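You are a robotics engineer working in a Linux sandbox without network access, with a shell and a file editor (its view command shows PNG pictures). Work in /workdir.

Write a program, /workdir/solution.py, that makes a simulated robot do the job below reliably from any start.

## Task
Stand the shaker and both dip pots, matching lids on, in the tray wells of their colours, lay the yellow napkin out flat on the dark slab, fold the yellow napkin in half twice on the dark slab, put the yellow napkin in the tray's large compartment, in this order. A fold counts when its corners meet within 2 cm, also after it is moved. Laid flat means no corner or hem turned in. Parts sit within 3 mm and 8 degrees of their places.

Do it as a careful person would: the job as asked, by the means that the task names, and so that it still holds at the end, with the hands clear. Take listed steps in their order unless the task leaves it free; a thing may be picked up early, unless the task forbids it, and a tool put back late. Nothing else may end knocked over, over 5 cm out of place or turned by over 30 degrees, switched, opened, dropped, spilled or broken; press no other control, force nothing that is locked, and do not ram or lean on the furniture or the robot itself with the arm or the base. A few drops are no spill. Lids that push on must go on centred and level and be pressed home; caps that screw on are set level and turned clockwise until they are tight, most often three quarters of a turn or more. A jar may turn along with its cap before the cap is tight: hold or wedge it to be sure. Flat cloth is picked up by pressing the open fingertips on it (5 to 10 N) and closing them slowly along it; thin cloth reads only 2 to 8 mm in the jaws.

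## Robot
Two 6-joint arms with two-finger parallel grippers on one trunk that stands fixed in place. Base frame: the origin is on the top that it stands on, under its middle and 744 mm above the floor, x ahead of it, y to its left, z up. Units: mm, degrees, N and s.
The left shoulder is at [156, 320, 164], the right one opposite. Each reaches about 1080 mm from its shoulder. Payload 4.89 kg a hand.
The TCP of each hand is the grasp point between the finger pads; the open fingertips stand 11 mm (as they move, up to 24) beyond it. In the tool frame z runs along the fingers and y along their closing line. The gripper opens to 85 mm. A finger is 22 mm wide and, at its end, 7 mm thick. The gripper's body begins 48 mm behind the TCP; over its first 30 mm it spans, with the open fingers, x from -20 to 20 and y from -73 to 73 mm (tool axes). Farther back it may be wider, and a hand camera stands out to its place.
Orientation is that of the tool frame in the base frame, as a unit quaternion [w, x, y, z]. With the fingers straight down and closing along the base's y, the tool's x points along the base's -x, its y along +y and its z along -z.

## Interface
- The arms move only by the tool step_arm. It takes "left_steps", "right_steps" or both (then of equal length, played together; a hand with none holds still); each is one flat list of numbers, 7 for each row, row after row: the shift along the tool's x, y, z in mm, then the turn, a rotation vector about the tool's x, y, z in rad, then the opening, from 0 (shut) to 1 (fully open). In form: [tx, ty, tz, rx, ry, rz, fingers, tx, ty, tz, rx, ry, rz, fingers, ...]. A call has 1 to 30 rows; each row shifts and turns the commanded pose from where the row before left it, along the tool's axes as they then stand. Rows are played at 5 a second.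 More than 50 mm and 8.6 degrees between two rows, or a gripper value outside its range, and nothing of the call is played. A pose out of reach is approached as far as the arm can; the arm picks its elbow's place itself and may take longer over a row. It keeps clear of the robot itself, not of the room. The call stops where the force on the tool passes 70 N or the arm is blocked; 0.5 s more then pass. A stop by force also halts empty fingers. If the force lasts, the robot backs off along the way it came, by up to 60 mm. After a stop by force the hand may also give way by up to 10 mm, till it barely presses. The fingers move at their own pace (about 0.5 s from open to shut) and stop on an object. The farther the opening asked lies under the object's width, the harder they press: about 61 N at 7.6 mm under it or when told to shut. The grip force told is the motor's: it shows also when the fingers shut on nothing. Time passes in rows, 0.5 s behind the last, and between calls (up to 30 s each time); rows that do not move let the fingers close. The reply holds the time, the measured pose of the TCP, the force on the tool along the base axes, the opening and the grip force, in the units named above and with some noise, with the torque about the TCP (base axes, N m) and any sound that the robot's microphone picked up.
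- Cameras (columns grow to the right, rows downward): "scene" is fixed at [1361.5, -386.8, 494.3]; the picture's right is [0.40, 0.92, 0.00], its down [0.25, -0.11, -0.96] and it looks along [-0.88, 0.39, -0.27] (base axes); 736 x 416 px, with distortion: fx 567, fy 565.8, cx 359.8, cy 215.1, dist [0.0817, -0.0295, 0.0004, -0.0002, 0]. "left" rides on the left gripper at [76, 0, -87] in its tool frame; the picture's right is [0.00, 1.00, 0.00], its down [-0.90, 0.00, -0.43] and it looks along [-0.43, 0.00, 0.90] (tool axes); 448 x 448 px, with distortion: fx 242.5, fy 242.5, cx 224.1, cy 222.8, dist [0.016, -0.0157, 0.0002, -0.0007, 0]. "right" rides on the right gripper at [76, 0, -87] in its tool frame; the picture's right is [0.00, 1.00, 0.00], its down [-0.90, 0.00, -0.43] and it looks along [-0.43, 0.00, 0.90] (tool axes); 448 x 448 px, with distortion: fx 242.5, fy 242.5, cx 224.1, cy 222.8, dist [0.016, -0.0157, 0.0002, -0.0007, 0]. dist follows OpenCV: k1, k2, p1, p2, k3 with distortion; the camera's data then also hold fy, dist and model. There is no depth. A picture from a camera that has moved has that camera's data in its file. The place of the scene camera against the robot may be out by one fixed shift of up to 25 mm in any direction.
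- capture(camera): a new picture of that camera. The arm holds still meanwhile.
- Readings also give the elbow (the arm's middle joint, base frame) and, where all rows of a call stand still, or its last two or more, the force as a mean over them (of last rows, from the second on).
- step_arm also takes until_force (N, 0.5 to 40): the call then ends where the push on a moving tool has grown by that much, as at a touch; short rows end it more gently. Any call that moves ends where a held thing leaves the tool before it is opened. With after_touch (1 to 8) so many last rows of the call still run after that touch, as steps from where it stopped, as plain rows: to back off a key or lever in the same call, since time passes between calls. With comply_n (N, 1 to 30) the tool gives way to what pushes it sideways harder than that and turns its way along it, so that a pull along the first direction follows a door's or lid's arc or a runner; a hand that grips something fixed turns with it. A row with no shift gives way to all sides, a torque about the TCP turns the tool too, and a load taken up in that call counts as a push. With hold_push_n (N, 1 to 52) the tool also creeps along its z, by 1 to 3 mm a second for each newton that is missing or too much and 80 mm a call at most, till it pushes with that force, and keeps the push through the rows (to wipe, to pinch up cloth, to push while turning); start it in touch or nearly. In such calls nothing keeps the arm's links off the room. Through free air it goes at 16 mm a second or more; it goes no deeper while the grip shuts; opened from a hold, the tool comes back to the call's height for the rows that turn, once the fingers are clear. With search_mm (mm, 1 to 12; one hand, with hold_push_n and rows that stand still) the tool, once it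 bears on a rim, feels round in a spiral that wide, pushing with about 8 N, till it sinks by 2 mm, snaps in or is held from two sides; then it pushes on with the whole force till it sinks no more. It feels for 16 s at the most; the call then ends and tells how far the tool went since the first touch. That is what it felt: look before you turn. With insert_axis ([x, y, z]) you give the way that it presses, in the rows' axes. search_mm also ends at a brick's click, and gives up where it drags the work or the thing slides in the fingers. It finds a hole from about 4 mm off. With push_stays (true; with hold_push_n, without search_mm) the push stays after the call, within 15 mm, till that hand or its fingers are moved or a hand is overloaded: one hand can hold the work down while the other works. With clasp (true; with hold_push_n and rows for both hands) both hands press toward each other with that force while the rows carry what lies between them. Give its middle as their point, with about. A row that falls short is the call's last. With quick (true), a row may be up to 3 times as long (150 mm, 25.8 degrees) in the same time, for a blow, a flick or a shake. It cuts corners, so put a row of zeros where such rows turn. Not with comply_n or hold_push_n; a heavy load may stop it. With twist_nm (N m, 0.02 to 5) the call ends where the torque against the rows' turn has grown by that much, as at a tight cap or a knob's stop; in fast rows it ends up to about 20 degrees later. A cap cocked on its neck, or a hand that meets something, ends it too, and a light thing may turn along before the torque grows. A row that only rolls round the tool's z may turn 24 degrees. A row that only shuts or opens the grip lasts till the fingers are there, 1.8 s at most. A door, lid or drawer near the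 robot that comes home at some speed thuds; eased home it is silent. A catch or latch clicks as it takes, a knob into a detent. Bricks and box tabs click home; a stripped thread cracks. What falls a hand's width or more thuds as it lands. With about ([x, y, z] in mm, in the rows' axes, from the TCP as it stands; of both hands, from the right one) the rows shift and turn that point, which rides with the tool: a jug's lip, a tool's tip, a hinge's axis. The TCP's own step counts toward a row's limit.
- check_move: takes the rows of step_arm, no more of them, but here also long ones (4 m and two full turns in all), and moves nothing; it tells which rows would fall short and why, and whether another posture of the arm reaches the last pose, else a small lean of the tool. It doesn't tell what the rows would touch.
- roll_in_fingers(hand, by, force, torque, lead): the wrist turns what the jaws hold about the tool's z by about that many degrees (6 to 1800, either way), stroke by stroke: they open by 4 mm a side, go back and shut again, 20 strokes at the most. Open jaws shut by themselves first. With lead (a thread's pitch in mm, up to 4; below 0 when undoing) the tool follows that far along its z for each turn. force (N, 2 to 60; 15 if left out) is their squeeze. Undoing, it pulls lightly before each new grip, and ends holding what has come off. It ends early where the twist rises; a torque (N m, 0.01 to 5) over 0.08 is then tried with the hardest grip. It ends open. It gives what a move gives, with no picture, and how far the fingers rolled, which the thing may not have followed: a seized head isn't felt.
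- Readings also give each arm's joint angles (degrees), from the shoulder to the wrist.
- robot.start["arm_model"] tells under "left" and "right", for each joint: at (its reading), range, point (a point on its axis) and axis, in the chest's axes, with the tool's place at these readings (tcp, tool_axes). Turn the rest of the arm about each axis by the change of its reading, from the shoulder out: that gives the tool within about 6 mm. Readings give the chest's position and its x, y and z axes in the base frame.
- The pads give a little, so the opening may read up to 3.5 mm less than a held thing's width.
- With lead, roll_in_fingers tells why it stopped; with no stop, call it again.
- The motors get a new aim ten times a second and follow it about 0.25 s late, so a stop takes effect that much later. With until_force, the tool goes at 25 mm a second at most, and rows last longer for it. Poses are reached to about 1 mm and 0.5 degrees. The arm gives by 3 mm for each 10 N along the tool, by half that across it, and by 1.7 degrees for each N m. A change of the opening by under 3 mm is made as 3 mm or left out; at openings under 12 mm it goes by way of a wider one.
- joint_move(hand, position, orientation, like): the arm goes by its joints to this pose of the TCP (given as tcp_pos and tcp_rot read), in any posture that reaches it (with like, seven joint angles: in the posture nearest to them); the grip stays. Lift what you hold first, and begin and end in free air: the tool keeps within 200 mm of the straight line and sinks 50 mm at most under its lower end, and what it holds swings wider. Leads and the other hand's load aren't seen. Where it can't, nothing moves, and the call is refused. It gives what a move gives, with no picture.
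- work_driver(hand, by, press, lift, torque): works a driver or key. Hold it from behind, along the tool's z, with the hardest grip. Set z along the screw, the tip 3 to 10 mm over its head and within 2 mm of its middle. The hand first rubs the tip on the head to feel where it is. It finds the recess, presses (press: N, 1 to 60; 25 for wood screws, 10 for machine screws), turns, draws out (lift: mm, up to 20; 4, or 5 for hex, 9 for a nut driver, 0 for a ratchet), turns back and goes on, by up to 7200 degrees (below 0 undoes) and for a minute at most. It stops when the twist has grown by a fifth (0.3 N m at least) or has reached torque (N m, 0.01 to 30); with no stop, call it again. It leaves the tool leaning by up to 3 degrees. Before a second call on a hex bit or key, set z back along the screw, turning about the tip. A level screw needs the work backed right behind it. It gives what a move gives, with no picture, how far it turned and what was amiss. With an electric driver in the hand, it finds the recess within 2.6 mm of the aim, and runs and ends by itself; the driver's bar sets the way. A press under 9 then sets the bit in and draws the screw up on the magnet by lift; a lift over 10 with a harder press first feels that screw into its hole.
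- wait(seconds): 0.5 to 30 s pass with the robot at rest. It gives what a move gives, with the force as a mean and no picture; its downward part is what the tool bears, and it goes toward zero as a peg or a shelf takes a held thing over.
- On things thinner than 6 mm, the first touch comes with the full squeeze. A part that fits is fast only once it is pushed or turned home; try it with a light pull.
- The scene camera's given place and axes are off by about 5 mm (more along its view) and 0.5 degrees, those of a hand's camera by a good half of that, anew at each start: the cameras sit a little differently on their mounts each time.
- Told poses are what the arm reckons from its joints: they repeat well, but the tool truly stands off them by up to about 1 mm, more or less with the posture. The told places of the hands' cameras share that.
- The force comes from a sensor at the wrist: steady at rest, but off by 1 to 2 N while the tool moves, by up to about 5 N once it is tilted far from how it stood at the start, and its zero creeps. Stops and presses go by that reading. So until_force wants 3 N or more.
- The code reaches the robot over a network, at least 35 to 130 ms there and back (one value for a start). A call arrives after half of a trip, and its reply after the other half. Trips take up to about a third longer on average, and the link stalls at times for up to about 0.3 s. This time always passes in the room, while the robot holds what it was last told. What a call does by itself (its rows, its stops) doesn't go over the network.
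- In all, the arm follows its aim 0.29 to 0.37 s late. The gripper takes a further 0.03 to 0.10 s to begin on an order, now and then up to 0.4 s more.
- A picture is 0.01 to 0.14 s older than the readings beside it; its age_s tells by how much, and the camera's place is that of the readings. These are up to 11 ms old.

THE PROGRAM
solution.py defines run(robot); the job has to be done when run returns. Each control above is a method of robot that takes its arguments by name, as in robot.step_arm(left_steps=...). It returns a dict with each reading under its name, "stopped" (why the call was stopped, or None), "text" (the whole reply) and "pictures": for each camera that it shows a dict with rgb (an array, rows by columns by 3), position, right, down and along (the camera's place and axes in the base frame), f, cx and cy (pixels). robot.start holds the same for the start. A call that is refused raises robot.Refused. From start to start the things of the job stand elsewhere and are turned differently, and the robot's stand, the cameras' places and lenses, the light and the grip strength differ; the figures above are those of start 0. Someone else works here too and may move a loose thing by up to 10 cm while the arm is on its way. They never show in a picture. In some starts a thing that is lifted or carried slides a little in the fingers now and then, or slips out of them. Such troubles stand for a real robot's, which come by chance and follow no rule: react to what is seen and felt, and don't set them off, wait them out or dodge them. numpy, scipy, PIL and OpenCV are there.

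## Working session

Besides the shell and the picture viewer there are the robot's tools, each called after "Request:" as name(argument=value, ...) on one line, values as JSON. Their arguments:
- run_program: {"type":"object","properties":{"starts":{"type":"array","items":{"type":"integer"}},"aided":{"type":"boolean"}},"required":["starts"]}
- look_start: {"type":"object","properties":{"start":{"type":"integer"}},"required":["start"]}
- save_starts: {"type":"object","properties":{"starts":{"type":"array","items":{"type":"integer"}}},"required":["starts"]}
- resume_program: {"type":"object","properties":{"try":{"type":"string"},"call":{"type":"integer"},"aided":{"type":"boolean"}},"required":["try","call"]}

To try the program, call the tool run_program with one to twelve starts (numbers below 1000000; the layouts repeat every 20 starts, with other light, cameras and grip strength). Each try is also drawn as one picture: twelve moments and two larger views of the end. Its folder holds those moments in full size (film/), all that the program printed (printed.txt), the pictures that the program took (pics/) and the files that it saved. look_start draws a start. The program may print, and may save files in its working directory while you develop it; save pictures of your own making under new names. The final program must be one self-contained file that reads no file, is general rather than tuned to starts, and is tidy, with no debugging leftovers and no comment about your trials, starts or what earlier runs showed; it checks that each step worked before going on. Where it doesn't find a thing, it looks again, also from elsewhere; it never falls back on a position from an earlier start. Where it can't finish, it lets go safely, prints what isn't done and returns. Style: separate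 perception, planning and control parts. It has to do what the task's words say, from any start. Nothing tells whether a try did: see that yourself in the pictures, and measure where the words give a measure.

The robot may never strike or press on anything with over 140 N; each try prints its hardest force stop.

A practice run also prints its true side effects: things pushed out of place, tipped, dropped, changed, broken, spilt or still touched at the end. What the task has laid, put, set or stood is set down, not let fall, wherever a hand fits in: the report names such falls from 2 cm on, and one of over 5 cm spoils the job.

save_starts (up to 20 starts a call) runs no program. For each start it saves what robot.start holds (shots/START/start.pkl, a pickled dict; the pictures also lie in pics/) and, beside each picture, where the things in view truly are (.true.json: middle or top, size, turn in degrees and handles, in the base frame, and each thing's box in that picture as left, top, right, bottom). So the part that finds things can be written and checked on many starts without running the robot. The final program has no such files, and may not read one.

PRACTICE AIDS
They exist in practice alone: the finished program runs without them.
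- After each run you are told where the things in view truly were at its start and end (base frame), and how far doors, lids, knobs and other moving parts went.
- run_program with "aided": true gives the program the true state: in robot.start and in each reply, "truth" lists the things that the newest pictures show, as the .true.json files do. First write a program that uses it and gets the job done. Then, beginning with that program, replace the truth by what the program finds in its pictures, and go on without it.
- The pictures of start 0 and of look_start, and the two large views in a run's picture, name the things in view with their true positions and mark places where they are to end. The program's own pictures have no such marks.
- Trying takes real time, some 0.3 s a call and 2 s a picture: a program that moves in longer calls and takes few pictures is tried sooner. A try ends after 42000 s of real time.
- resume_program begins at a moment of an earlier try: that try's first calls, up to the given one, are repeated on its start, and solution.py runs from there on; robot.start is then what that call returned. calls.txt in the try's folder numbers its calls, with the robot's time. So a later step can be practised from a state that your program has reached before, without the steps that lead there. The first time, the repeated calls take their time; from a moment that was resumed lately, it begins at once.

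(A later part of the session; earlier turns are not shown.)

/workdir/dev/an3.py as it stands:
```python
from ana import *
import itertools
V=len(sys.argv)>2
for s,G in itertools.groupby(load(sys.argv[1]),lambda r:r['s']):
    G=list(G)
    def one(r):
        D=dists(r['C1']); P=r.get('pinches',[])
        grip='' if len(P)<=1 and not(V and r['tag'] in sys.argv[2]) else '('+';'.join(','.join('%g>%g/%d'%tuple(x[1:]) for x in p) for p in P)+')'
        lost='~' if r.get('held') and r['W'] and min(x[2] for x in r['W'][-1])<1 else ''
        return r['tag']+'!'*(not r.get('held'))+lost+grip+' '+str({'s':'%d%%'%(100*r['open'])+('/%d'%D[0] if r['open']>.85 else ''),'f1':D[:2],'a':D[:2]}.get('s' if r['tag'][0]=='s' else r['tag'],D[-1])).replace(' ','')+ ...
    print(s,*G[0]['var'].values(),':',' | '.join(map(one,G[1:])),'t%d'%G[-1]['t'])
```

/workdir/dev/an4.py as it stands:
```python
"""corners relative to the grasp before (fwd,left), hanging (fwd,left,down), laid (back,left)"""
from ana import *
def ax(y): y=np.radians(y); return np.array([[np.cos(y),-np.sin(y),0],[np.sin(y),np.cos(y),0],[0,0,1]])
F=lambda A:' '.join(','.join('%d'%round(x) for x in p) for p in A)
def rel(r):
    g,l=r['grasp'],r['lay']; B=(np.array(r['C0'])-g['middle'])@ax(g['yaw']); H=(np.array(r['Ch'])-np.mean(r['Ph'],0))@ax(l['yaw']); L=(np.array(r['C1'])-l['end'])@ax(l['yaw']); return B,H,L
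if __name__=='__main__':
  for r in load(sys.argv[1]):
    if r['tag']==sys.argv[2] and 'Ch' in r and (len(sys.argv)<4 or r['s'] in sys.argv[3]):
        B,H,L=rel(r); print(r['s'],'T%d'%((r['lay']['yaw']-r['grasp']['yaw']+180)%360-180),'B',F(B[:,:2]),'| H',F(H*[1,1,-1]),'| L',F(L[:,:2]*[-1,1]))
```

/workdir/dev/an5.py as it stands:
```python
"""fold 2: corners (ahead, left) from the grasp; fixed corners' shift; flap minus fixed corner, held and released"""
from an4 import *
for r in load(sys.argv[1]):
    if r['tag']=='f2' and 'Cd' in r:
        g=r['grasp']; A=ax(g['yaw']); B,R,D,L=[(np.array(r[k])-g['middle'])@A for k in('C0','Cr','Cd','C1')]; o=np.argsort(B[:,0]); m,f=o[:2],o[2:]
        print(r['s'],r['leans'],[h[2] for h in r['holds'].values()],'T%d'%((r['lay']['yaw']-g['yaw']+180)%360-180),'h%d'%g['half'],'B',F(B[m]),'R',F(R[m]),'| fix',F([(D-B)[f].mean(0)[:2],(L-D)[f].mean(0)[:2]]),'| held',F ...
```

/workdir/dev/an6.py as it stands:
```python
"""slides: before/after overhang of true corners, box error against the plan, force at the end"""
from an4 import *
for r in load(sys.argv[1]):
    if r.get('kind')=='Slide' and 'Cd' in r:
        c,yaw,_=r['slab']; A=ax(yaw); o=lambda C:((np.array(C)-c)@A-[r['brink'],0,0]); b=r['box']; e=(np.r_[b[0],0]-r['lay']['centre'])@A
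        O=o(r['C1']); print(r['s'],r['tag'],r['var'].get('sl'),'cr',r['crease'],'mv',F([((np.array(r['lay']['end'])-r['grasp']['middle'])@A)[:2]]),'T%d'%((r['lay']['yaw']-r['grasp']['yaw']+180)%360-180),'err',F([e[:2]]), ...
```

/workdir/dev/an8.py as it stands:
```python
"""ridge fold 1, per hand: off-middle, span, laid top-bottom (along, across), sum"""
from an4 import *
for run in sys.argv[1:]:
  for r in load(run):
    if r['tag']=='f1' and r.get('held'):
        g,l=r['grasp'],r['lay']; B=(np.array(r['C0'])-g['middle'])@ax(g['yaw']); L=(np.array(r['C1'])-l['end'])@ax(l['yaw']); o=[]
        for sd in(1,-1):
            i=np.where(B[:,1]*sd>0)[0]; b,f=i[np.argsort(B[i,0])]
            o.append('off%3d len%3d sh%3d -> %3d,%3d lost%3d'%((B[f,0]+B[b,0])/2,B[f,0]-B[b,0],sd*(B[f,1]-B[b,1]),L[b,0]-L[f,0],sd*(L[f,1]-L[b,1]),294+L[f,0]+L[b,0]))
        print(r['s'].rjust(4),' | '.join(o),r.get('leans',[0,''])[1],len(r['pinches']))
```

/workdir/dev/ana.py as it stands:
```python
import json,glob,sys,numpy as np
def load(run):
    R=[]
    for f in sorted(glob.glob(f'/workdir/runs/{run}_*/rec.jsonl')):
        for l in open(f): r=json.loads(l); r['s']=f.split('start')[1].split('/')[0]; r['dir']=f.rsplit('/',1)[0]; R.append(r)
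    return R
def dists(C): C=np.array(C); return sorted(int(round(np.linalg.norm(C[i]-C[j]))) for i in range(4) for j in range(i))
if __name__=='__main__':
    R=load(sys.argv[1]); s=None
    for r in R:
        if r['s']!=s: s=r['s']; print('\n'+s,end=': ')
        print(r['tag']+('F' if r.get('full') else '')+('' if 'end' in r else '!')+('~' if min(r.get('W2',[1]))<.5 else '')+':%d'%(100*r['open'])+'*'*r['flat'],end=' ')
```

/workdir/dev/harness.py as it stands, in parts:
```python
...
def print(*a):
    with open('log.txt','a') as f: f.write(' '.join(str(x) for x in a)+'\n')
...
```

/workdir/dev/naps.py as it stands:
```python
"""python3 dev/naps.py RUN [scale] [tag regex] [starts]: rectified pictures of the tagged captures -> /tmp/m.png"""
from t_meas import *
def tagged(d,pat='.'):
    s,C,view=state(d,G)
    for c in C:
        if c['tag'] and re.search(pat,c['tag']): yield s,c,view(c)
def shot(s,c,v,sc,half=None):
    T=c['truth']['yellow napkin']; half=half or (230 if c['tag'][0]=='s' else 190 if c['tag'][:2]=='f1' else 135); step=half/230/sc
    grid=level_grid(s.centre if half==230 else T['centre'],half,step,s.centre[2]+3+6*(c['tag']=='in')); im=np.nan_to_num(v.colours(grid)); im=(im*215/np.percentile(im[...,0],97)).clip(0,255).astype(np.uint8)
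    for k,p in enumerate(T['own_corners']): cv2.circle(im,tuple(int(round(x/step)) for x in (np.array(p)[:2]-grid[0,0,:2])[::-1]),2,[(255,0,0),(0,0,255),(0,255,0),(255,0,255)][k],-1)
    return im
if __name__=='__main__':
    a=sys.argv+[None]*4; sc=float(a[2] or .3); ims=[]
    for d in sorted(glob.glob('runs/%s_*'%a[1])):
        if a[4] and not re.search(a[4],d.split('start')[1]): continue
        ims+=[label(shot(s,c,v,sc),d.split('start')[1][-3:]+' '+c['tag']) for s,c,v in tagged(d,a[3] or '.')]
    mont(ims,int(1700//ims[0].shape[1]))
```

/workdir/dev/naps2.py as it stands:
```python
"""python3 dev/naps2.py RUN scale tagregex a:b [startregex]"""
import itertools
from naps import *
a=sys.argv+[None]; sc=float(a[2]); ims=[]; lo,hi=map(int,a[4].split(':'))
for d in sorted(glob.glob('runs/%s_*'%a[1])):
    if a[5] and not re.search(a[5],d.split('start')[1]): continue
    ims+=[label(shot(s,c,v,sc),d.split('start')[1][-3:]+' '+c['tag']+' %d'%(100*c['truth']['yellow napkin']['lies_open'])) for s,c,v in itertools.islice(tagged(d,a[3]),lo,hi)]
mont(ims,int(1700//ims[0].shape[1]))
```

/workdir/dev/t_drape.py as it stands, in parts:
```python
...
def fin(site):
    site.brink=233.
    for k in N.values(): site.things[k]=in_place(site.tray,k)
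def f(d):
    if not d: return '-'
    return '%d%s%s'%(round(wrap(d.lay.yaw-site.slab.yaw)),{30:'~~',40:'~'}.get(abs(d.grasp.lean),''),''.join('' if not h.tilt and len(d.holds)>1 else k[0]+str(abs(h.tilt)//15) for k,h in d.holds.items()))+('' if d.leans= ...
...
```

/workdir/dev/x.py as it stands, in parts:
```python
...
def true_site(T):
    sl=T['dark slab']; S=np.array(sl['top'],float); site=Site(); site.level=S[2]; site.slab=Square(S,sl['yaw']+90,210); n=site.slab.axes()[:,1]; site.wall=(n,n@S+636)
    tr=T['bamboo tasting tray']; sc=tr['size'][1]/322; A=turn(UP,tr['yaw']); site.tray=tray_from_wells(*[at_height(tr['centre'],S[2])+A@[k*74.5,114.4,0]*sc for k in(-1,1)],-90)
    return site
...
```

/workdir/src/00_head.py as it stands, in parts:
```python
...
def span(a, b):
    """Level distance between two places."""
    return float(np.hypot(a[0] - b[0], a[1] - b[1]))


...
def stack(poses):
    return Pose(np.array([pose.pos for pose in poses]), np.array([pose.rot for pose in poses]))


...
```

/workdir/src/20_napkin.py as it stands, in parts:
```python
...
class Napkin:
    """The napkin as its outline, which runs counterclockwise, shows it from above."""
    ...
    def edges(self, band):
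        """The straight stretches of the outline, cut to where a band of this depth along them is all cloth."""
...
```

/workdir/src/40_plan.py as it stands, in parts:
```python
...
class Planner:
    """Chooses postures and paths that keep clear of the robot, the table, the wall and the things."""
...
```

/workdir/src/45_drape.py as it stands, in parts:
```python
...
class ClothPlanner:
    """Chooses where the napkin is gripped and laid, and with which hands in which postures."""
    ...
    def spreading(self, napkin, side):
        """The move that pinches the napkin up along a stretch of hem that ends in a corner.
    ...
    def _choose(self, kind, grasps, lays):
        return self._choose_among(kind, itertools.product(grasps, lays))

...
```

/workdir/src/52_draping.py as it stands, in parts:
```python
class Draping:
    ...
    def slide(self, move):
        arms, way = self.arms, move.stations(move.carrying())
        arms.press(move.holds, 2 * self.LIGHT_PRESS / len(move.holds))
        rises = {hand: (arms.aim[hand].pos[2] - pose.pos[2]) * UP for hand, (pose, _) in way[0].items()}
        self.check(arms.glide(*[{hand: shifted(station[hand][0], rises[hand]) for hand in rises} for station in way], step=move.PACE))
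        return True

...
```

Request:
run_program(starts=[1200,1225,1241,1262,1283,1307,1328,1350,1372,1395,1416,1437], aided=true)

```text
start 1200: the program ran to its end; ended at 2040 s after 977 calls; force stops 0; side effects: none; picture: runs/033_start1200/film.png
truly, at the start (base frame, mm): bamboo tasting tray middle [371.0, 497.0, 5.0], turned -59.0 degrees; salsa pot middle [-82.0, -144.0, 16.0], turned 50.0 degrees; salsa pot lid middle [80.0, -99.0, 8.0], turned -134.0 degrees; guacamole pot middle [105.0, -299.0, 16.0], turned -128.0 degrees; guacamole pot lid middle [194.0, -242.0, 8.0], turned -53.0 degrees; pepper shaker middle [-87.0, 60.0, 24.0], turned -142.0 degrees; yellow napkin middle [242.0, 128.0, 1.0], its own corners [[304.0, 209.0, -3.0], [441.0, 174.0, -4.0], [328.0, 133.0, -2.0], [105.0, 13.0, -3.0]], 43% lying open; dark slab top [222.0, 125.0, -4.0], turned -122.0 degrees; tray's large compartment top [335.0, 476.0, 1.0], turned -59.0 degrees
truly, at the end (base frame, mm): bamboo tasting tray middle [371.0, 498.0, 5.0], turned -59.0 degrees; salsa pot middle [429.0, 619.0, 21.0], turned 32.0 degrees; salsa pot lid middle [430.0, 618.0, 47.0], turned -132.0 degrees; guacamole pot middle [504.0, 492.0, 21.0], turned 80.0 degrees; guacamole pot lid middle [505.0, 492.0, 47.0], turned 84.0 degrees; pepper shaker middle [-76.0, 56.0, 24.0], turned -137.0 degrees; yellow napkin middle [356.0, 134.0, 9.0], its own corners [[331.0, 197.0, 2.0], [327.0, 32.0, 9.0], [369.0, 20.0, -4.0], [302.0, 123.0, 16.0]], 26% lying open; dark slab top [222.0, 125.0, -4.0], turned -122.0 degrees; tray's large compartment top [335.0, 476.0, 1.0], turned -59.0 degrees

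start 1225: the program ran to its end; ended at 1517 s after 716 calls; force stops 0; side effects: none; picture: runs/033_start1225/film.png
truly, at the start (base frame, mm): bamboo tasting tray middle [463.0, 421.0, 4.0], turned 165.0 degrees; salsa pot middle [7.0, -131.0, 16.0], turned -96.0 degrees; salsa pot lid middle [219.0, -428.0, 8.0], turned 159.0 degrees; guacamole pot middle [333.0, -335.0, 16.0], turned -44.0 degrees; guacamole pot lid middle [149.0, -209.0, 8.0], turned 102.0 degrees; pepper shaker middle [407.0, -252.0, 25.0], turned 47.0 degrees; yellow napkin middle [297.0, 36.0, -1.0], its own corners [[315.0, 137.0, -5.0], [452.0, 169.0, -6.0], [372.0, 81.0, -4.0], [227.0, -129.0, -5.0]], 43% lying open; dark slab top [318.0, 6.0, -6.0], turned -100.0 degrees; tray's large compartment top [475.0, 466.0, 0.0], turned 165.0 degrees
truly, at the end (base frame, mm): bamboo tasting tray middle [463.0, 421.0, 4.0], turned 165.0 degrees; salsa pot middle [508.0, 284.0, 22.0], turned 164.0 degrees; salsa pot lid middle [508.0, 286.0, 50.0], turned 80.0 degrees; guacamole pot middle [353.0, 325.0, 22.0], turned -104.0 degrees; guacamole pot lid middle [353.0, 325.0, 50.0], turned -108.0 degrees; pepper shaker middle [432.0, 303.0, 31.0], turned 17.0 degrees; yellow napkin middle [366.0, 40.0, -1.0], its own corners [[249.0, 208.0, -5.0], [224.0, -95.0, -6.0], [506.0, -105.0, -6.0], [485.0, 165.0, 10.0]], 73% lying open; dark slab top [318.0, 6.0, -6.0], turned -100.0 degrees; tray's large compartment top [475.0, 466.0, 0.0], turned 165.0 degrees

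start 1241: the program ran to its end; ended at 1447 s after 741 calls; force stops 1, the hardest at 76 N; side effects: none; picture: runs/033_start1241/film.png
truly, at the start (base frame, mm): bamboo tasting tray middle [312.0, 471.0, 7.0], turned -170.0 degrees; salsa pot middle [359.0, -258.0, 18.0], turned -30.0 degrees; salsa pot lid middle [431.0, -149.0, 10.0], turned -138.0 degrees; guacamole pot middle [449.0, -336.0, 18.0], turned 132.0 degrees; guacamole pot lid middle [229.0, -128.0, 10.0], turned 9.0 degrees; pepper shaker middle [188.0, -247.0, 27.0], turned 53.0 degrees; yellow napkin middle [213.0, 129.0, 2.0], its own corners [[220.0, 231.0, -2.0], [353.0, 276.0, -3.0], [281.0, 181.0, 0.0], [160.0, -44.0, -3.0]], 43% lying open; dark slab top [284.0, 98.0, -3.0], turned -92.0 degrees; tray's large compartment top [304.0, 514.0, 3.0], turned -170.0 degrees
truly, at the end (base frame, mm): bamboo tasting tray middle [312.0, 471.0, 7.0], turned -170.0 degrees; salsa pot middle [407.0, 370.0, 24.0], turned 80.0 degrees; salsa pot lid middle [408.0, 369.0, 51.0], turned -118.0 degrees; guacamole pot middle [258.0, 345.0, 24.0], turned 101.0 degrees; guacamole pot lid middle [257.0, 345.0, 51.0], turned -89.0 degrees; pepper shaker middle [332.0, 357.0, 32.0], turned -166.0 degrees; yellow napkin middle [386.0, 65.0, -3.0], its own corners [[537.0, 235.0, -15.0], [538.0, -76.0, -37.0], [241.0, -89.0, 7.0], [224.0, 210.0, -3.0]], 92% lying open; dark slab top [284.0, 98.0, -3.0], turned -92.0 degrees; tray's large compartment top [304.0, 514.0, 3.0], turned -170.0 degrees

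start 1262: the program ran to its end; ended at 1617 s after 720 calls; force stops 0; side effects: none; picture: runs/033_start1262/film.png
truly, at the start (base frame, mm): bamboo tasting tray middle [295.0, 448.0, 7.0], turned 180.0 degrees; salsa pot middle [378.0, -238.0, 18.0], turned -100.0 degrees; salsa pot lid middle [160.0, -249.0, 11.0], turned -72.0 degrees; guacamole pot middle [115.0, -133.0, 18.0], turned -111.0 degrees; guacamole pot lid middle [216.0, -370.0, 11.0], turned 45.0 degrees; pepper shaker middle [18.0, -190.0, 26.0], turned 72.0 degrees; yellow napkin middle [248.0, 85.0, 4.0], its own corners [[270.0, 184.0, -1.0], [409.0, 209.0, -1.0], [324.0, 126.0, 1.0], [172.0, -79.0, -1.0]], 43% lying open; dark slab top [269.0, 64.0, -2.0], turned -101.0 degrees; tray's large compartment top [296.0, 490.0, 4.0], turned 180.0 degrees
truly, at the end (base frame, mm): bamboo tasting tray middle [295.0, 448.0, 7.0], turned 180.0 degrees; salsa pot middle [368.0, 337.0, 23.0], turned 9.0 degrees; salsa pot lid middle [368.0, 337.0, 49.0], turned 57.0 degrees; guacamole pot middle [223.0, 338.0, 23.0], turned -41.0 degrees; guacamole pot lid middle [223.0, 338.0, 49.0], turned 23.0 degrees; pepper shaker middle [295.0, 337.0, 32.0], turned -18.0 degrees; yellow napkin middle [430.0, -55.0, 3.0], its own corners [[471.0, -153.0, 9.0], [488.0, -144.0, -10.0], [482.0, -145.0, 8.0], [503.0, -128.0, 7.0]], 26% lying open; dark slab top [269.0, 64.0, -2.0], turned -101.0 degrees; tray's large compartment top [296.0, 490.0, 4.0], turned 180.0 degrees

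start 1283: the program ran to its end; ended at 1410 s after 674 calls; force stops 0; side effects: none; picture: runs/033_start1283/film.png
truly, at the start (base frame, mm): bamboo tasting tray middle [333.0, 427.0, 7.0], turned 81.0 degrees; salsa pot middle [157.0, -190.0, 18.0], turned -175.0 degrees; salsa pot lid middle [303.0, -175.0, 10.0], turned 78.0 degrees; guacamole pot middle [440.0, -232.0, 18.0], turned -1.0 degrees; guacamole pot lid middle [411.0, -432.0, 10.0], turned 34.0 degrees; pepper shaker middle [313.0, -323.0, 28.0], turned 124.0 degrees; yellow napkin middle [249.0, 75.0, 1.0], its own corners [[246.0, 177.0, -3.0], [375.0, 235.0, -4.0], [313.0, 133.0, -1.0], [217.0, -102.0, -3.0]], 44% lying open; tray's large compartment top [380.0, 419.0, 2.0], turned 81.0 degrees
truly, at the end (base frame, mm): bamboo tasting tray middle [333.0, 427.0, 7.0], turned 81.0 degrees; salsa pot middle [195.0, 366.0, 25.0], turned 145.0 degrees; salsa pot lid middle [195.0, 365.0, 54.0], turned 38.0 degrees; guacamole pot middle [224.0, 529.0, 25.0], turned -25.0 degrees; guacamole pot lid middle [223.0, 528.0, 54.0], turned -146.0 degrees; pepper shaker middle [209.0, 447.0, 34.0], turned 74.0 degrees; yellow napkin middle [402.0, 83.0, -2.0], its own corners [[557.0, 232.0, 8.0], [264.0, 243.0, 11.0], [249.0, -57.0, 13.0], [557.0, -76.0, -11.0]], 90% lying open; dark slab top [300.0, 54.0, -4.0], turned -93.0 degrees; tray's large compartment top [380.0, 419.0, 2.0], turned 81.0 degrees

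start 1307: the program ran to its end; ended at 1362 s after 677 calls; force stops 0; side effects: none; picture: runs/033_start1307/film.png
truly, at the start (base frame, mm): bamboo tasting tray middle [310.0, 314.0, 2.0], turned 177.0 degrees; salsa pot middle [309.0, -326.0, 13.0], turned 110.0 degrees; salsa pot lid middle [560.0, -299.0, 5.0], turned -119.0 degrees; guacamole pot middle [473.0, -299.0, 13.0], turned 88.0 degrees; guacamole pot lid middle [182.0, -310.0, 5.0], turned -81.0 degrees; pepper shaker middle [450.0, -438.0, 21.0], turned -66.0 degrees; yellow napkin middle [313.0, -41.0, -2.0], its own corners [[306.0, 61.0, -7.0], [433.0, 124.0, -7.0], [375.0, 20.0, -5.0], [283.0, -219.0, -6.0]], 44% lying open; dark slab top [324.0, -70.0, -8.0], turned -88.0 degrees; tray's large compartment top [313.0, 358.0, -2.0], turned 177.0 degrees
truly, at the end (base frame, mm): bamboo tasting tray middle [311.0, 313.0, 2.0], turned 177.0 degrees; salsa pot middle [379.0, 193.0, 18.0], turned 81.0 degrees; salsa pot lid middle [379.0, 193.0, 45.0], turned -119.0 degrees; guacamole pot middle [228.0, 203.0, 18.0], turned -20.0 degrees; guacamole pot lid middle [229.0, 202.0, 45.0], turned -161.0 degrees; pepper shaker middle [304.0, 198.0, 27.0], turned -126.0 degrees; yellow napkin middle [519.0, -52.0, -49.0], its own corners [[560.0, -213.0, -170.0], [550.0, 89.0, -167.0], [398.0, 98.0, -7.0], [416.0, -201.0, 4.0]], 49% lying open; dark slab top [324.0, -70.0, -8.0], turned -88.0 degrees; tray's large compartment top [313.0, 356.0, -2.0], turned 177.0 degrees

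start 1328: the program ran to its end; ended at 1526 s after 691 calls; force stops 1, the hardest at 75 N; side effects: none; picture: runs/033_start1328/film.png
truly, at the start (base frame, mm): bamboo tasting tray middle [325.0, 463.0, 6.0], turned 74.0 degrees; salsa pot middle [343.0, -161.0, 17.0], turned 150.0 degrees; salsa pot lid middle [449.0, -137.0, 9.0], turned -31.0 degrees; guacamole pot middle [418.0, -297.0, 17.0], turned -87.0 degrees; guacamole pot lid middle [231.0, -295.0, 9.0], turned 124.0 degrees; pepper shaker middle [242.0, -121.0, 26.0], turned -90.0 degrees; yellow napkin middle [215.0, 146.0, 1.0], its own corners [[201.0, 247.0, -3.0], [324.0, 317.0, -4.0], [272.0, 211.0, -2.0], [199.0, -32.0, -3.0]], 43% lying open; dark slab top [298.0, 112.0, -4.0], turned -92.0 degrees; tray's large compartment top [368.0, 451.0, 2.0], turned 74.0 degrees
truly, at the end (base frame, mm): bamboo tasting tray middle [324.0, 463.0, 6.0], turned 74.0 degrees; salsa pot middle [189.0, 421.0, 23.0], turned 160.0 degrees; salsa pot lid middle [190.0, 420.0, 50.0], turned -11.0 degrees; guacamole pot middle [234.0, 569.0, 23.0], turned 153.0 degrees; guacamole pot lid middle [233.0, 568.0, 50.0], turned 124.0 degrees; pepper shaker middle [211.0, 495.0, 32.0], turned -170.0 degrees; yellow napkin middle [399.0, 85.0, -3.0], its own corners [[248.0, 264.0, -4.0], [240.0, -51.0, 10.0], [545.0, -81.0, -3.0], [554.0, 199.0, 22.0]], 94% lying open; dark slab top [298.0, 112.0, -4.0], turned -92.0 degrees; tray's large compartment top [367.0, 451.0, 2.0], turned 74.0 degrees

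start 1350: the program ran to its end; ended at 1437 s after 694 calls; force stops 0; side effects: none; picture: runs/033_start1350/film.png
truly, at the start (base frame, mm): bamboo tasting tray middle [306.0, 363.0, 6.0], turned -110.0 degrees; salsa pot middle [396.0, -259.0, 17.0], turned 119.0 degrees; salsa pot lid middle [184.0, -294.0, 10.0], turned 80.0 degrees; guacamole pot middle [274.0, -501.0, 17.0], turned -17.0 degrees; guacamole pot lid middle [94.0, -301.0, 10.0], turned 21.0 degrees; pepper shaker middle [197.0, -217.0, 25.0], turned -144.0 degrees; yellow napkin middle [241.0, 12.0, 2.0], its own corners [[254.0, 113.0, -2.0], [391.0, 150.0, -3.0], [313.0, 59.0, 0.0], [179.0, -157.0, -2.0]], 43% lying open; dark slab top [268.0, 3.0, -3.0], turned -99.0 degrees; tray's large compartment top [266.0, 377.0, 3.0], turned -110.0 degrees
truly, at the end (base frame, mm): bamboo tasting tray middle [306.0, 362.0, 6.0], turned -110.0 degrees; salsa pot middle [436.0, 392.0, 23.0], turned 89.0 degrees; salsa pot lid middle [436.0, 391.0, 49.0], turned -160.0 degrees; guacamole pot middle [384.0, 254.0, 23.0], turned -68.0 degrees; guacamole pot lid middle [385.0, 253.0, 49.0], turned -140.0 degrees; pepper shaker middle [410.0, 323.0, 31.0], turned -144.0 degrees; yellow napkin middle [281.0, 11.0, 1.0], its own corners [[462.0, 130.0, 3.0], [230.0, 189.0, 1.0], [87.0, -92.0, -3.0], [395.0, -173.0, 14.0]], 88% lying open; dark slab top [268.0, 3.0, -3.0], turned -99.0 degrees; tray's large compartment top [266.0, 377.0, 3.0], turned -110.0 degrees

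start 1372: the program ran to its end; ended at 1507 s after 775 calls; force stops 0; side effects: none; picture: runs/033_start1372/film.png
truly, at the start (base frame, mm): bamboo tasting tray middle [336.0, 546.0, 2.0], turned -148.0 degrees; salsa pot middle [465.0, -173.0, 13.0], turned 68.0 degrees; salsa pot lid middle [124.0, -119.0, 6.0], turned 42.0 degrees; guacamole pot middle [268.0, -163.0, 13.0], turned -88.0 degrees; guacamole pot lid middle [370.0, -119.0, 6.0], turned 81.0 degrees; pepper shaker middle [114.0, -239.0, 22.0], turned 132.0 degrees; yellow napkin middle [297.0, 162.0, -2.0], its own corners [[301.0, 264.0, -6.0], [434.0, 312.0, -7.0], [365.0, 216.0, -5.0], [252.0, -12.0, -6.0]], 44% lying open; dark slab top [312.0, 144.0, -8.0], turned -92.0 degrees; tray's large compartment top [312.0, 583.0, -2.0], turned -148.0 degrees
truly, at the end (base frame, mm): bamboo tasting tray middle [336.0, 546.0, 2.0], turned -148.0 degrees; salsa pot middle [462.0, 490.0, 19.0], turned 28.0 degrees; salsa pot lid middle [462.0, 490.0, 46.0], turned 52.0 degrees; guacamole pot middle [334.0, 408.0, 19.0], turned 162.0 degrees; guacamole pot lid middle [334.0, 408.0, 46.0], turned 61.0 degrees; pepper shaker middle [397.0, 449.0, 28.0], turned -101.0 degrees; yellow napkin middle [319.0, 35.0, -3.0], its own corners [[235.0, 101.0, -7.0], [259.0, 115.0, 2.0], [242.0, 111.0, -3.0], [242.0, 110.0, -4.0]], 26% lying open; dark slab top [312.0, 144.0, -8.0], turned -92.0 degrees; tray's large compartment top [312.0, 583.0, -2.0], turned -148.0 degrees

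start 1395: the program ran to its end; ended at 1488 s after 719 calls; force stops 0; side effects: none; picture: runs/033_start1395/film.png
truly, at the start (base frame, mm): bamboo tasting tray middle [295.0, 412.0, 1.0], turned -156.0 degrees; salsa pot middle [394.0, -447.0, 12.0], turned 70.0 degrees; salsa pot lid middle [495.0, -461.0, 4.0], turned 96.0 degrees; guacamole pot middle [476.0, -316.0, 12.0], turned -3.0 degrees; guacamole pot lid middle [375.0, -297.0, 4.0], turned 92.0 degrees; pepper shaker middle [245.0, -348.0, 21.0], turned 85.0 degrees; yellow napkin middle [327.0, -14.0, -4.0], its own corners [[315.0, 87.0, -9.0], [439.0, 156.0, -9.0], [386.0, 49.0, -7.0], [308.0, -193.0, -8.0]], 44% lying open; dark slab top [302.0, -7.0, -10.0], turned -84.0 degrees; tray's large compartment top [277.0, 454.0, -4.0], turned -156.0 degrees
truly, at the end (base frame, mm): bamboo tasting tray middle [296.0, 412.0, 1.0], turned -156.0 degrees; salsa pot middle [418.0, 335.0, 18.0], turned -44.0 degrees; salsa pot lid middle [419.0, 335.0, 46.0], turned 93.0 degrees; guacamole pot middle [273.0, 269.0, 18.0], turned -97.0 degrees; guacamole pot lid middle [273.0, 268.0, 46.0], turned 22.0 degrees; pepper shaker middle [346.0, 302.0, 27.0], turned 7.0 degrees; yellow napkin middle [336.0, 2.0, -6.0], its own corners [[163.0, 64.0, -9.0], [484.0, 92.0, 1.0], [475.0, 94.0, -5.0], [186.0, 14.0, -2.0]], 49% lying open; dark slab top [302.0, -7.0, -10.0], turned -84.0 degrees; tray's large compartment top [277.0, 454.0, -4.0], turned -156.0 degrees

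start 1416: the program ran to its end; ended at 1608 s after 727 calls; force stops 0; side effects: none; picture: runs/033_start1416/film.png
truly, at the start (base frame, mm): bamboo tasting tray middle [216.0, 193.0, 7.0], turned -89.0 degrees; salsa pot middle [224.0, -494.0, 19.0], turned 10.0 degrees; salsa pot lid middle [-4.0, -259.0, 11.0], turned 55.0 degrees; guacamole pot middle [274.0, -637.0, 19.0], turned -171.0 degrees; guacamole pot lid middle [379.0, -445.0, 11.0], turned -37.0 degrees; pepper shaker middle [208.0, -389.0, 28.0], turned -48.0 degrees; yellow napkin middle [255.0, -134.0, 2.0], its own corners [[266.0, -33.0, -2.0], [401.0, 8.0, -3.0], [326.0, -85.0, -1.0], [198.0, -305.0, -2.0]], 43% lying open; dark slab top [261.0, -138.0, -3.0], turned -93.0 degrees; tray's large compartment top [169.0, 193.0, 3.0], turned -89.0 degrees; wooden rolling pin middle [-54.0, -961.0, 177.0], turned -85.0 degrees
truly, at the end (base frame, mm): bamboo tasting tray middle [216.0, 193.0, 7.0], turned -89.0 degrees; salsa pot middle [338.0, 275.0, 25.0], turned -70.0 degrees; salsa pot lid middle [338.0, 274.0, 54.0], turned -165.0 degrees; guacamole pot middle [339.0, 113.0, 25.0], turned 179.0 degrees; guacamole pot lid middle [339.0, 112.0, 54.0], turned -18.0 degrees; pepper shaker middle [339.0, 195.0, 34.0], turned -108.0 degrees; yellow napkin middle [282.0, -171.0, -3.0], its own corners [[100.0, -315.0, -1.0], [418.0, -347.0, 5.0], [466.0, -37.0, -1.0], [141.0, 7.0, -3.0]], 99% lying open; dark slab top [261.0, -138.0, -3.0], turned -93.0 degrees; tray's large compartment top [169.0, 193.0, 3.0], turned -89.0 degrees

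start 1437: the program ran to its end; ended at 1125 s after 509 calls; force stops 0; side effects: none; picture: runs/033_start1437/film.png
truly, at the start (base frame, mm): bamboo tasting tray middle [309.0, 521.0, 10.0], turned -163.0 degrees; salsa pot middle [453.0, -133.0, 22.0], turned 13.0 degrees; salsa pot lid middle [322.0, -253.0, 14.0], turned -34.0 degrees; guacamole pot middle [422.0, -266.0, 22.0], turned 103.0 degrees; guacamole pot lid middle [316.0, -126.0, 14.0], turned -119.0 degrees; pepper shaker middle [215.0, -125.0, 32.0], turned 0.0 degrees; yellow napkin middle [300.0, 144.0, 5.0], its own corners [[304.0, 246.0, 1.0], [436.0, 295.0, 0.0], [368.0, 197.0, 2.0], [252.0, -30.0, 1.0]], 43% lying open; dark slab top [324.0, 117.0, 0.0], turned -93.0 degrees; tray's large compartment top [295.0, 567.0, 6.0], turned -163.0 degrees
truly, at the end (base frame, mm): bamboo tasting tray middle [309.0, 521.0, 10.0], turned -163.0 degrees; salsa pot middle [425.0, 425.0, 29.0], turned 123.0 degrees; salsa pot lid middle [425.0, 424.0, 58.0], turned -44.0 degrees; guacamole pot middle [269.0, 378.0, 29.0], turned 23.0 degrees; guacamole pot lid middle [269.0, 377.0, 58.0], turned 11.0 degrees; pepper shaker middle [347.0, 401.0, 38.0], turned -90.0 degrees; yellow napkin middle [294.0, 565.0, 11.0], its own corners [[393.0, 517.0, 16.0], [387.0, 514.0, 11.0], [381.0, 513.0, 12.0], [380.0, 515.0, 12.0]], 26% lying open; dark slab top [324.0, 117.0, 0.0], turned -93.0 degrees; tray's large compartment top [296.0, 567.0, 6.0], turned -163.0 degrees
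```

```bash
cd /workdir/dev; python3 an3.py 033 | sed 's/=0//g; s/ | /|/g'; grep -h -E "^RIGID|^napkin|^(grey|red|green) " ../runs/033*/log.txt | sort | uniq -c | sort -rn | cut -c1-120 | head -30
```

```text
1200 4 : s 69%|sl 69%|sh 98%/317=1|f1 [4,4]=2|a [4,9]=2|f2 10=3|b! 15=3|b! 21|st(0>0.3/44;2>2.5/19) 27%|s 28%|st 28%|s 27%|st 34%|st 59%|sl 61%|sh 61%|st(0>0/36;2>1.6/17) 49%|st(0>0/36;2>1.6/19) 37%|st 36%|s 51%|st 26% t2039
1225 3 : s 67%|sl 67%|sh 98%/318=1|f1 [3,5]=2|a [3,10]=2|f2 19=3|st 44%|s 71%|s 73%|s 73%|s 71%|st(0>0/74;2>1.5/25) 31%|st 27%|st 33%|st 35%|s 46%|s 49%|s 40%|st 37%|s 42%|s 73% t1517
1241 4 : s 61%|sl 61%|sh 97%/317=1|f1(0>0/28,2>2/4;2>2.4/6,0>1.6/4) [16,42]=2|a [17,42]=2|f2 144=3|b! 136=3|b 143|st 46%|s 47%|st 35%|s 34%|st~ 18%|st 42%|s 84%|sl 85%|sh 91%/300|s 92%/296|s 91%/295|s 92%/299|sl 92%/300 t1446
1262 2 : s 67%|sl 66%|sh 94%/311=1|f1 [8,12]=2|st 78%|s 90%/289|sl 91%/294|sh 95%/304|s 93%/306|s 93%/307|s 93%/308|s 91%/292|s 91%/282|sl 92%/287|sh 94%/298|sl 94%/299|sh 94%/300=1|f1 [32,39]=2|a [31,39]=2|f2 39=3|b 41=3 t1617
1283 4 : s 67%|sl 68%|sh 95%/265|s 94%/312=1|f1 [2,4]=2|a [2,2]=2|f2 11=3|b 15=3|in 10=4|st 40%|s 40%|st 43%|s 33%|st 45%|s 37%|st(0>0/67;2>1.6/51) 32%|st 38%|s 42%|s 87%/225|s 89%/280|sl 90%/293 t1409
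1307 3 : s 67%|sl 68%|sh 98%/306=1|f1 [7,28]=2|a [8,29]=2|f2 28=3|st(0>0/57;0>1.5/70) 37%|st!(0>0/56;0>0/56;0>0/57) 35%|st 31%|st 47%|s 50%|s 54%|s 88%/244|s 82%|sl 79%|sh! 78%|sl 73%|sh! 69%|sl 64%|sl 59%|sl 49% t1362
1328 4 : st 42%|st 38%|st~ 40%|s 42%|s 40%|st 32%|st 44%|st(0>0.8/59;2>1.6/25) 41%|s 63%|s 85%|s 85%|s 91%/257|s! 87%/258|s 86%/232|s 82%|sl 85%|sh 94%/304|sl 96%/305|sh! 95%/303|sl 95%/302|sh! 94%/281 t1526
1350 2 : s 69%|sl 69%|sh 96%/284|sl 97%/277|sh 99%/307|sl 92%/284|sh! 92%/283|s 94%/231|sl 91%/233|sh 89%/220|sl 90%/228|sh 95%/250|s 97%/304|sl 96%/306|sh 98%/317=1|f1 [32,41]=2|st~(0>0.4/0;2>2.1/36) 30%|st 41%|s 42%|st 57%|s 88%/239 t1437
1372 4 : s 67%|sl 68%|sh 98%/318=1|f1 [6,8]=2|a [6,8]=2|f2 13=3|b! 13=3|b 41|st(0>0/35;2>2.9/16) 37%|st 39%|s 35%|st 45%|st 41%|st 43%|s 59%|s 66%|sl 81%|sh 95%/305=1|f1 [7,10]=2|a [13,13]=2|f2 29=3 t1506
1395 3 : s 69%|sl 68%|sh 97%/317=1|f1 [5,10]=2|a [9,9]=2|f2 9=3|st(0>0/18;0>0/17;2>3.5/4) 40%|s 49%|s 43%|st 24%|st 64%|s 83%|s 78%|s 78%|s 71%|s 84%|s 84%|s 89%/234|sl 91%/249|sh 94%/294=1|f1 [11,55]=2 t1488
1416 4 : s 68%|sl 68%|sh 97%/316=1|sl 90%/269|sh 93%/291|s 93%/230|s 97%/311|sl 96%/312|sh 98%/314=1|sl 97%/312|sh 98%/315=1|sl 98%/314|sh 98%/315=1|sl 98%/314|sh 99%/314=1|sl 98%/313|sh 98%/315=1|sl 98%/314|sh 99%/315=1|sl 98%/313|sh 99%/314=1 t1608
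1437 2 : s 67%|sl 68%|sh 94%/310=1|f1 [9,20]=2|st 68%|sl 70%|sh 69%|sl 76%|sh 94%/302=1|f1 [4,17]=2|a [5,20]=2|f2 12=3|b 14=3|in 14=4 t1125
      3 napkin: a move stopped in row 4 (left hand): the held thing left the tool; the commanded pose is now the measure
      3 grey shaker: no arm reaches both it and its place
      2 green pot: the fingers didn't get round it
      1 red pot: the fingers didn't get round it
      1 red pot: it doesn't come home
      1 napkin: a move with the napkin stopped in row 7 (left hand): the force on the tool passed its limit at 75 N (the
      1 napkin: a move stopped in row 3 (left hand): the held thing left the tool; the commanded pose is now the measure
      1 grey shaker: the tray isn't to be seen
      1 grey shaker: the fingers didn't get round it
      1 grey shaker: a move stopped in row 2 (right hand): the held thing left the tool; the commanded pose is now the m
      1 green lid: a move stopped in row 14 (left hand): the held thing left the tool; the commanded pose is now the mea
      1 RIGID 737.5/z0/t0 1.3/z5/t0 1.2/z5/t0 1.4/z39/t0 1.0/z39/t0
      1 RIGID 1.3/z6/t0 1.9/z6/t0 2.6/z6/t0 0.0/z40/t0 1.4/z40/t0
      1 RIGID 1.3/z6/t0 1.2/z6/t0 1.7/z6/t0 1.0/z44/t0 1.0/z44/t0
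      1 RIGID 1.1/z6/t0 0.7/z6/t0 2.6/z6/t0 1.0/z39/t0 1.4/z39/t0
      1 RIGID 1.0/z6/t0 1.8/z6/t0 1.1/z6/t0 1.0/z42/t0 1.0/z42/t0
      1 RIGID 0.9/z6/t0 2.3/z6/t0 0.6/z6/t0 0.0/z41/t0 0.0/z41/t0
      1 RIGID 0.8/z6/t0 0.8/z6/t0 2.3/z6/t0 2.0/z42/t0 0.0/z42/t0
      1 RIGID 0.6/z6/t0 1.7/z6/t0 2.7/z6/t0 1.0/z44/t0 1.4/z44/t0
      1 RIGID 0.5/z6/t0 1.2/z6/t0 0.5/z6/t0 0.0/z39/t0 0.0/z39/t0
      1 RIGID 0.4/z6/t0 1.2/z6/t0 1.9/z6/t0 1.4/z41/t0 1.4/z41/t0
      1 RIGID 0.3/z6/t0 0.4/z6/t0 2.5/z6/t0 1.0/z43/t0 1.0/z43/t0
      1 RIGID 0.1/z6/t0 0.6/z6/t0 1.2/z6/t0 1.4/z40/t0 1.0/z40/t0
```

```bash
cd /workdir; python3 dev/naps2.py 033 0.45 '^(sh|f1)$' 0:2 '1241|1307|1437|1262|1283|1350|1395|1225'; cd dev; python3 an8.py 033
```

```text
1200 off  2 len322 sh -4 ->  -3,  1 lost 10 | off  4 len321 sh -6 ->   3, -1 lost  6 35 1
1225 off  3 len323 sh -7 ->   0,  2 lost -1 | off  1 len318 sh -2 ->   0, -5 lost 18 35 1
1241 off  2 len317 sh -3 ->  37,-18 lost 12 | off  5 len319 sh -1 ->  -2, 15 lost-32 35 2
1262 off  2 len315 sh -5 ->  -7,  3 lost  9 | off -2 len310 sh  3 ->   5, -6 lost 10 35 1
1262 off  8 len305 sh  1 ->  23,  4 lost 22 | off -5 len321 sh 13 -> -18, 26 lost  7 35 1
1283 off  1 len319 sh -6 ->  -1, -2 lost  1 | off  0 len325 sh  0 ->  -1,  1 lost  0 35 1
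1307 off  1 len318 sh -7 ->   0, -6 lost  0 | off  3 len308 sh 22 ->  -2, 28 lost  1 35 1
1350 off  5 len320 sh  6 ->  -3, 31 lost  6 | off  4 len321 sh-13 ->  31,-26 lost 33 35 1
1372 off  5 len322 sh  2 ->   0,  5 lost  3 | off  5 len322 sh-11 ->   2, -6 lost  0 35 1
1372 off  5 len313 sh -8 ->   0, -4 lost 10 | off  7 len310 sh -7 ->  -2,  4 lost  9 35 1
1395 off  3 len326 sh -4 ->   8, -5 lost  4 | off  3 len320 sh -5 ->   0,  4 lost  1 20 1
1395 off  0 len308 sh -9 ->  -2,  8 lost 14 | off 13 len293 sh 15 ->  52, 17 lost 54 35 1
1437 off  3 len313 sh -1 ->  -2, -4 lost  5 | off -3 len324 sh  7 -> -13, 14 lost  1 35 1
1437 off  7 len313 sh -3 ->   4,  0 lost  8 | off  5 len313 sh 15 ->   4, 13 lost 10 35 1
```

View /tmp/m.png

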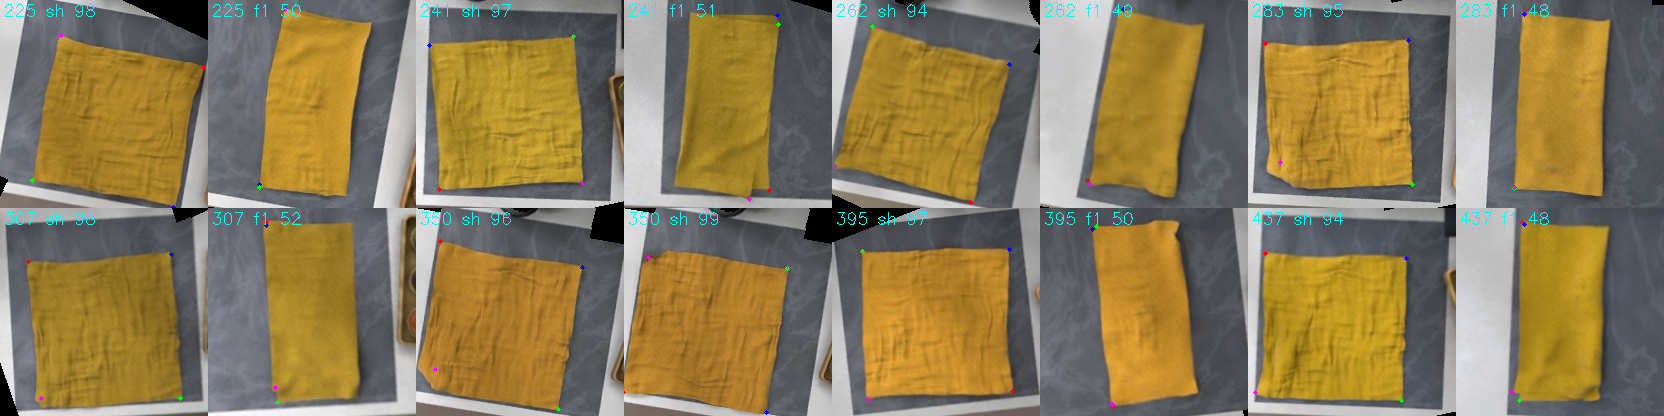

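```bash
cd /workdir; python3 dev/naps2.py 033 0.3 '^(st|s)$' 1:7 '1225|1241|1283|1372|1328|1395'; grep -h -B3 "^napkin" runs/033_start{1372,1241}/log.txt | cut -c1-150; cd dev;  python3 an6.py 033 | grep " b " | cut -c1-120; python3 an5.py 033 | cut -d'|' -f1,2,4 | sed 's/ R .*| fix/ fix/; s/ W .*//'
```

```text
  #391 cap075 left
tag 75 wdb
  #392 t723.8 step L [488.7, -48.1, 48.6] F[0.3, -0.1, -0.7] w64.3 g0 stopped in row 3 (left hand): the held thing left the tool; the commanded pose i
napkin: a move stopped in row 3 (left hand): the held thing left the tool; the commanded pose is now the measured one
--
  #366 cap064 left
tag 64 wdb
  #367 t684.4 step L [461.7, -79.2, 67.1] F[0.6, 0.0, 0.9] w64.3 g0 stopped in row 4 (left hand): the held thing left the tool; the commanded pose is 
napkin: a move stopped in row 4 (left hand): the held thing left the tool; the commanded pose is now the measured one
1200 b None cr 1.0 mv 113,83 T92 err -4,0 -2.0 box 164,164 F -3,-2,9 over 23,3 17,-10 19,-11 19,0
1200 b None cr 1.0 mv -55,83 T92 err 0,-2 -7.0 box 165,157 F 1,-2,10 over 33,-12 29,-31 27,-27 35,-26
1241 b None cr -1.0 mv 114,-83 T-92 err -4,-4 1.6 box 160,170 F 0,3,11 over 30,-10 16,-17 27,-9
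1241 b None cr -1.0 mv -56,-58 T-91 err -7,-8 15.0 box 161,180 F 2,1,9 over 25,-5 23,-44 36,-16
1262 b None cr 1.0 mv 118,77 T84 err -2,8 -1.5 box 168,166 F -1,-2,9 over 6,12 21,-8 15,10 33,10
1283 b None cr 1.0 mv 114,83 T91 err 1,2 0.2 box 166,165 F -1,-3,9 over 25,-8 22,-13 32,-2 30,-2
1372 b None cr -1.0 mv 108,-84 T-93 err -2,2 1.0 box 165,161 F -1,2,8 over 23,-17 28,-8 24,-7 26,-9
1372 b None cr -1.0 mv -57,-57 T-90 err -4,-6 17.1 box 161,175 F 1,0,7 over 34,-37 30,-10 38,-21 43,-35
1437 b None cr 1.0 mv 111,79 T87 err -1,-2 -2.0 box 166,160 F -1,-2,9 over 26,7 16,4 13,4 13,5
1200 [-20, -10] [-15, -15] T-2 h68 B -25,74,-1 -21,77,-8 fix 1,-2 0,2 | laid 6,-5,0 1,-2,5
1225 [0, 10] [-15, -15] T0 h69 B -24,74,-4 -16,73,-10 fix 9,8 0,0 | laid 0,-9,2 -10,-11,10
1241 [0, 40] [-15, -15] T1 h70 B -30,-51,-3 -9,-87,-1 fix 0,-1 0,0 | laid -71,122,1 -14,-3,2
1262 [0, 25] [-15, -15] T0 h63 B -29,67,6 -4,85,2 fix 6,6 6,0 | laid -5,-7,6 -27,11,8
1283 [0, 40] [-15, -15] T0 h65 B -15,80,-7 -14,81,-5 fix 1,0 1,0 | laid -8,5,6 -4,3,6
1307 [0, 40] [-15, -15] T0 h65 B -24,78,-6 4,79,0 fix 0,0 3,0 | laid -3,0,8 -22,-7,6
1372 [0, 40] [30, 0] T0 h68 B -25,-76,0 -19,-76,0 fix 1,1 -1,-1 | laid -7,-1,2 -9,4,1
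1372 [0, 40] [30, 0] T1 h68 B -19,-74,7 -13,-75,-4 fix 0,-1 0,-2 | laid -3,-6,2 -20,-10,8
1395 [0, 40] [-15, -15] T-2 h65 B -22,75,-6 -19,76,2 fix 1,2 0,1 | laid -1,0,2 -1,-3,1
1437 [0, 40] [-15, -15] T-1 h66 B -26,78,-7 -15,73,10 fix 1,1 2,1 | laid -1,8,4 -4,-3,0
```

View /tmp/m.png

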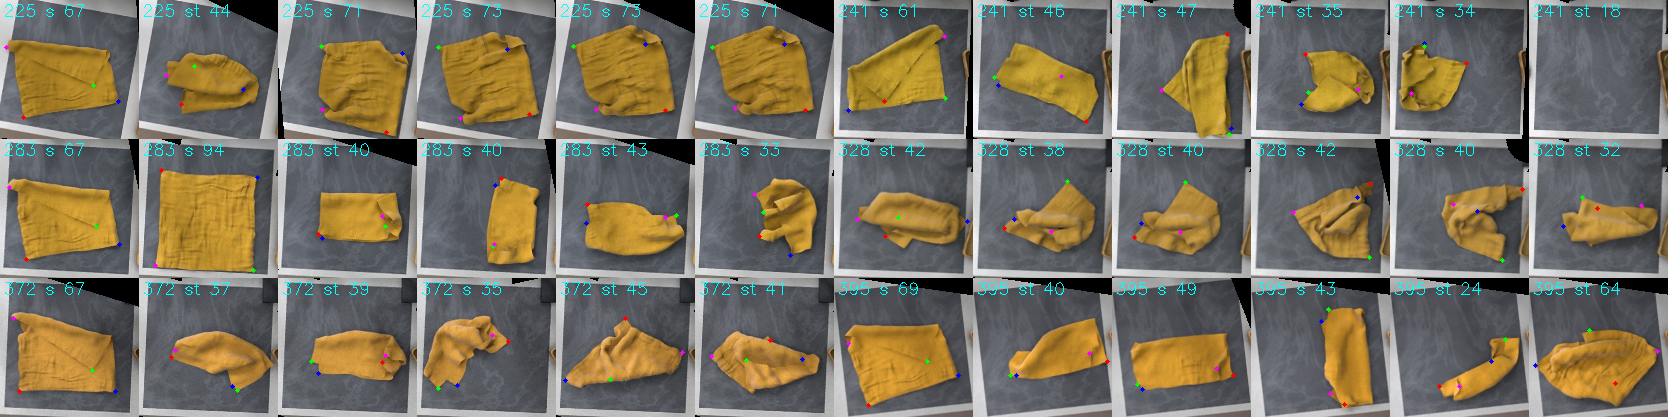

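```bash
cd /workdir/dev
cat > t_x.py <<'E'
from t_drape import *
from ana import load
seen=set()
for run in('032','033'):
  for r in load(run):
    if r['s'] in seen: continue
    seen.add(r['s']); O=np.array(r['outline']); O=np.stack([O,(O+np.roll(O,-1,0))/2],1).reshape(-1,2); n=Napkin(O); C=np.array(r['C1'])
    print(r['s'],*['%d%s(%d)'%(span(e.start,e.end),''.join('-S'[int(x)] for x in e.square),min(span(e.start,C[1]),span(e.end,C[1]))) for e in n.edges(50) if span(e.start,e.end)>90],end=' | ')
    if r['s'] in('1328','1241'):
        site=true_site(int(r['s'])%20)[0]; fin(site); P=ClothPlanner(Planner(site)); P._choose=lambda k,g,l,P=P:print('[h%d yaw%d'%(g[0].half,g[0].yaw),f(ClothPlanner._choose(P,k,g,l)),end='] '); P.spreading(n,323)
E
python3 t_x.py; grep -m6 -B1 -A1 -E "check|fell|stopped" <(sed -n '/^RIGID/,$p' ../runs/033_start1328/log.txt | head -60) | cut -c1-220;  grep -m3 -E "check|fell|stopped" <(sed -n '/^RIGID/,$p' ../runs/033_start1241/log.txt | head -40) | cut -c1-220
```

```text
1005 247--(134) 138-S(2) 174S-(1) 246--(172) | 1022 244--(133) 136-S(3) 174S-(4) 243--(175) | 1047 243--(133) 136-S(1) 174S-(3) 245--(175) | 1075 240--(134) 136-S(3) 171S-(3) 239--(173) | 1089 240--(133) 138-S(1) 174S-(2) 247--(173) | 1112 242--(132) 137-S(0) 173S-(2) 247--(173) | 1134 246--(134) 138-S(1) 173S-(2) 244--(174) | 1146 244--(133) 137-S(1) 173S-(3) 242--(173) | 1163 244--(131) 135-S(3) 175S-(4) 243--(175) | 1184 243--(135) 137-S(2) 177S-(2) 252--(175) | 960 243--(132) 137-S(2) 172S-(3) 237--(175) | 996 240--(133) 136-S(2) 173S-(4) 241--(174) | 1200 242--(133) 137-S(1) 173S-(2) 238--(174) | 1225 246--(132) 137-S(1) 174S-(2) 241--(173) | 1241 246--(133) 136-S(1) 177S-(2) 239--(175) | [h66 yaw-264 -] Traceback (most recent call last):
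  File "/workdir/dev/t_x.py", line 10, in <module>
    site=true_site(int(r['s'])%20)[0]; fin(site); P=ClothPlanner(Planner(site)); P._choose=lambda k,g,l,P=P:print('[h%d yaw%d'%(g[0].half,g[0].yaw),f(ClothPlanner._choose(P,k,g,l)),end='] '); P.spreading(n,323)
                                                                                                                                                                                                ~~~~~~~~~~~^^^^^^^
  File "src", line 1173, in spreading
  File "/workdir/dev/t_x.py", line 10, in <lambda>
    site=true_site(int(r['s'])%20)[0]; fin(site); P=ClothPlanner(Planner(site)); P._choose=lambda k,g,l,P=P:print('[h%d yaw%d'%(g[0].half,g[0].yaw),f(ClothPlanner._choose(P,k,g,l)),end='] '); P.spreading(n,323)
                                                                                                                                                    ~^^^^^^^^^^^^^^^^^^^^^^^^^^^^^^^
  File "/workdir/dev/t_drape.py", line 7, in f
    return '%d%s%s'%(round(wrap(d.lay.yaw-site.slab.yaw)),{30:'~~',40:'~'}.get(abs(d.grasp.lean),''),''.join('' if not h.tilt and len(d.holds)>1 else k[0]+str(abs(h.tilt)//15) for k,h in d.holds.items()))+('' if d.leans==d.LEANS[0] else '^%d'%d.LEANS.index(d.leans))
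                                          ^^^^
NameError: name 'site' is not defined. Did you mean: 'Site'? Or did you forget to import 'site'?
```

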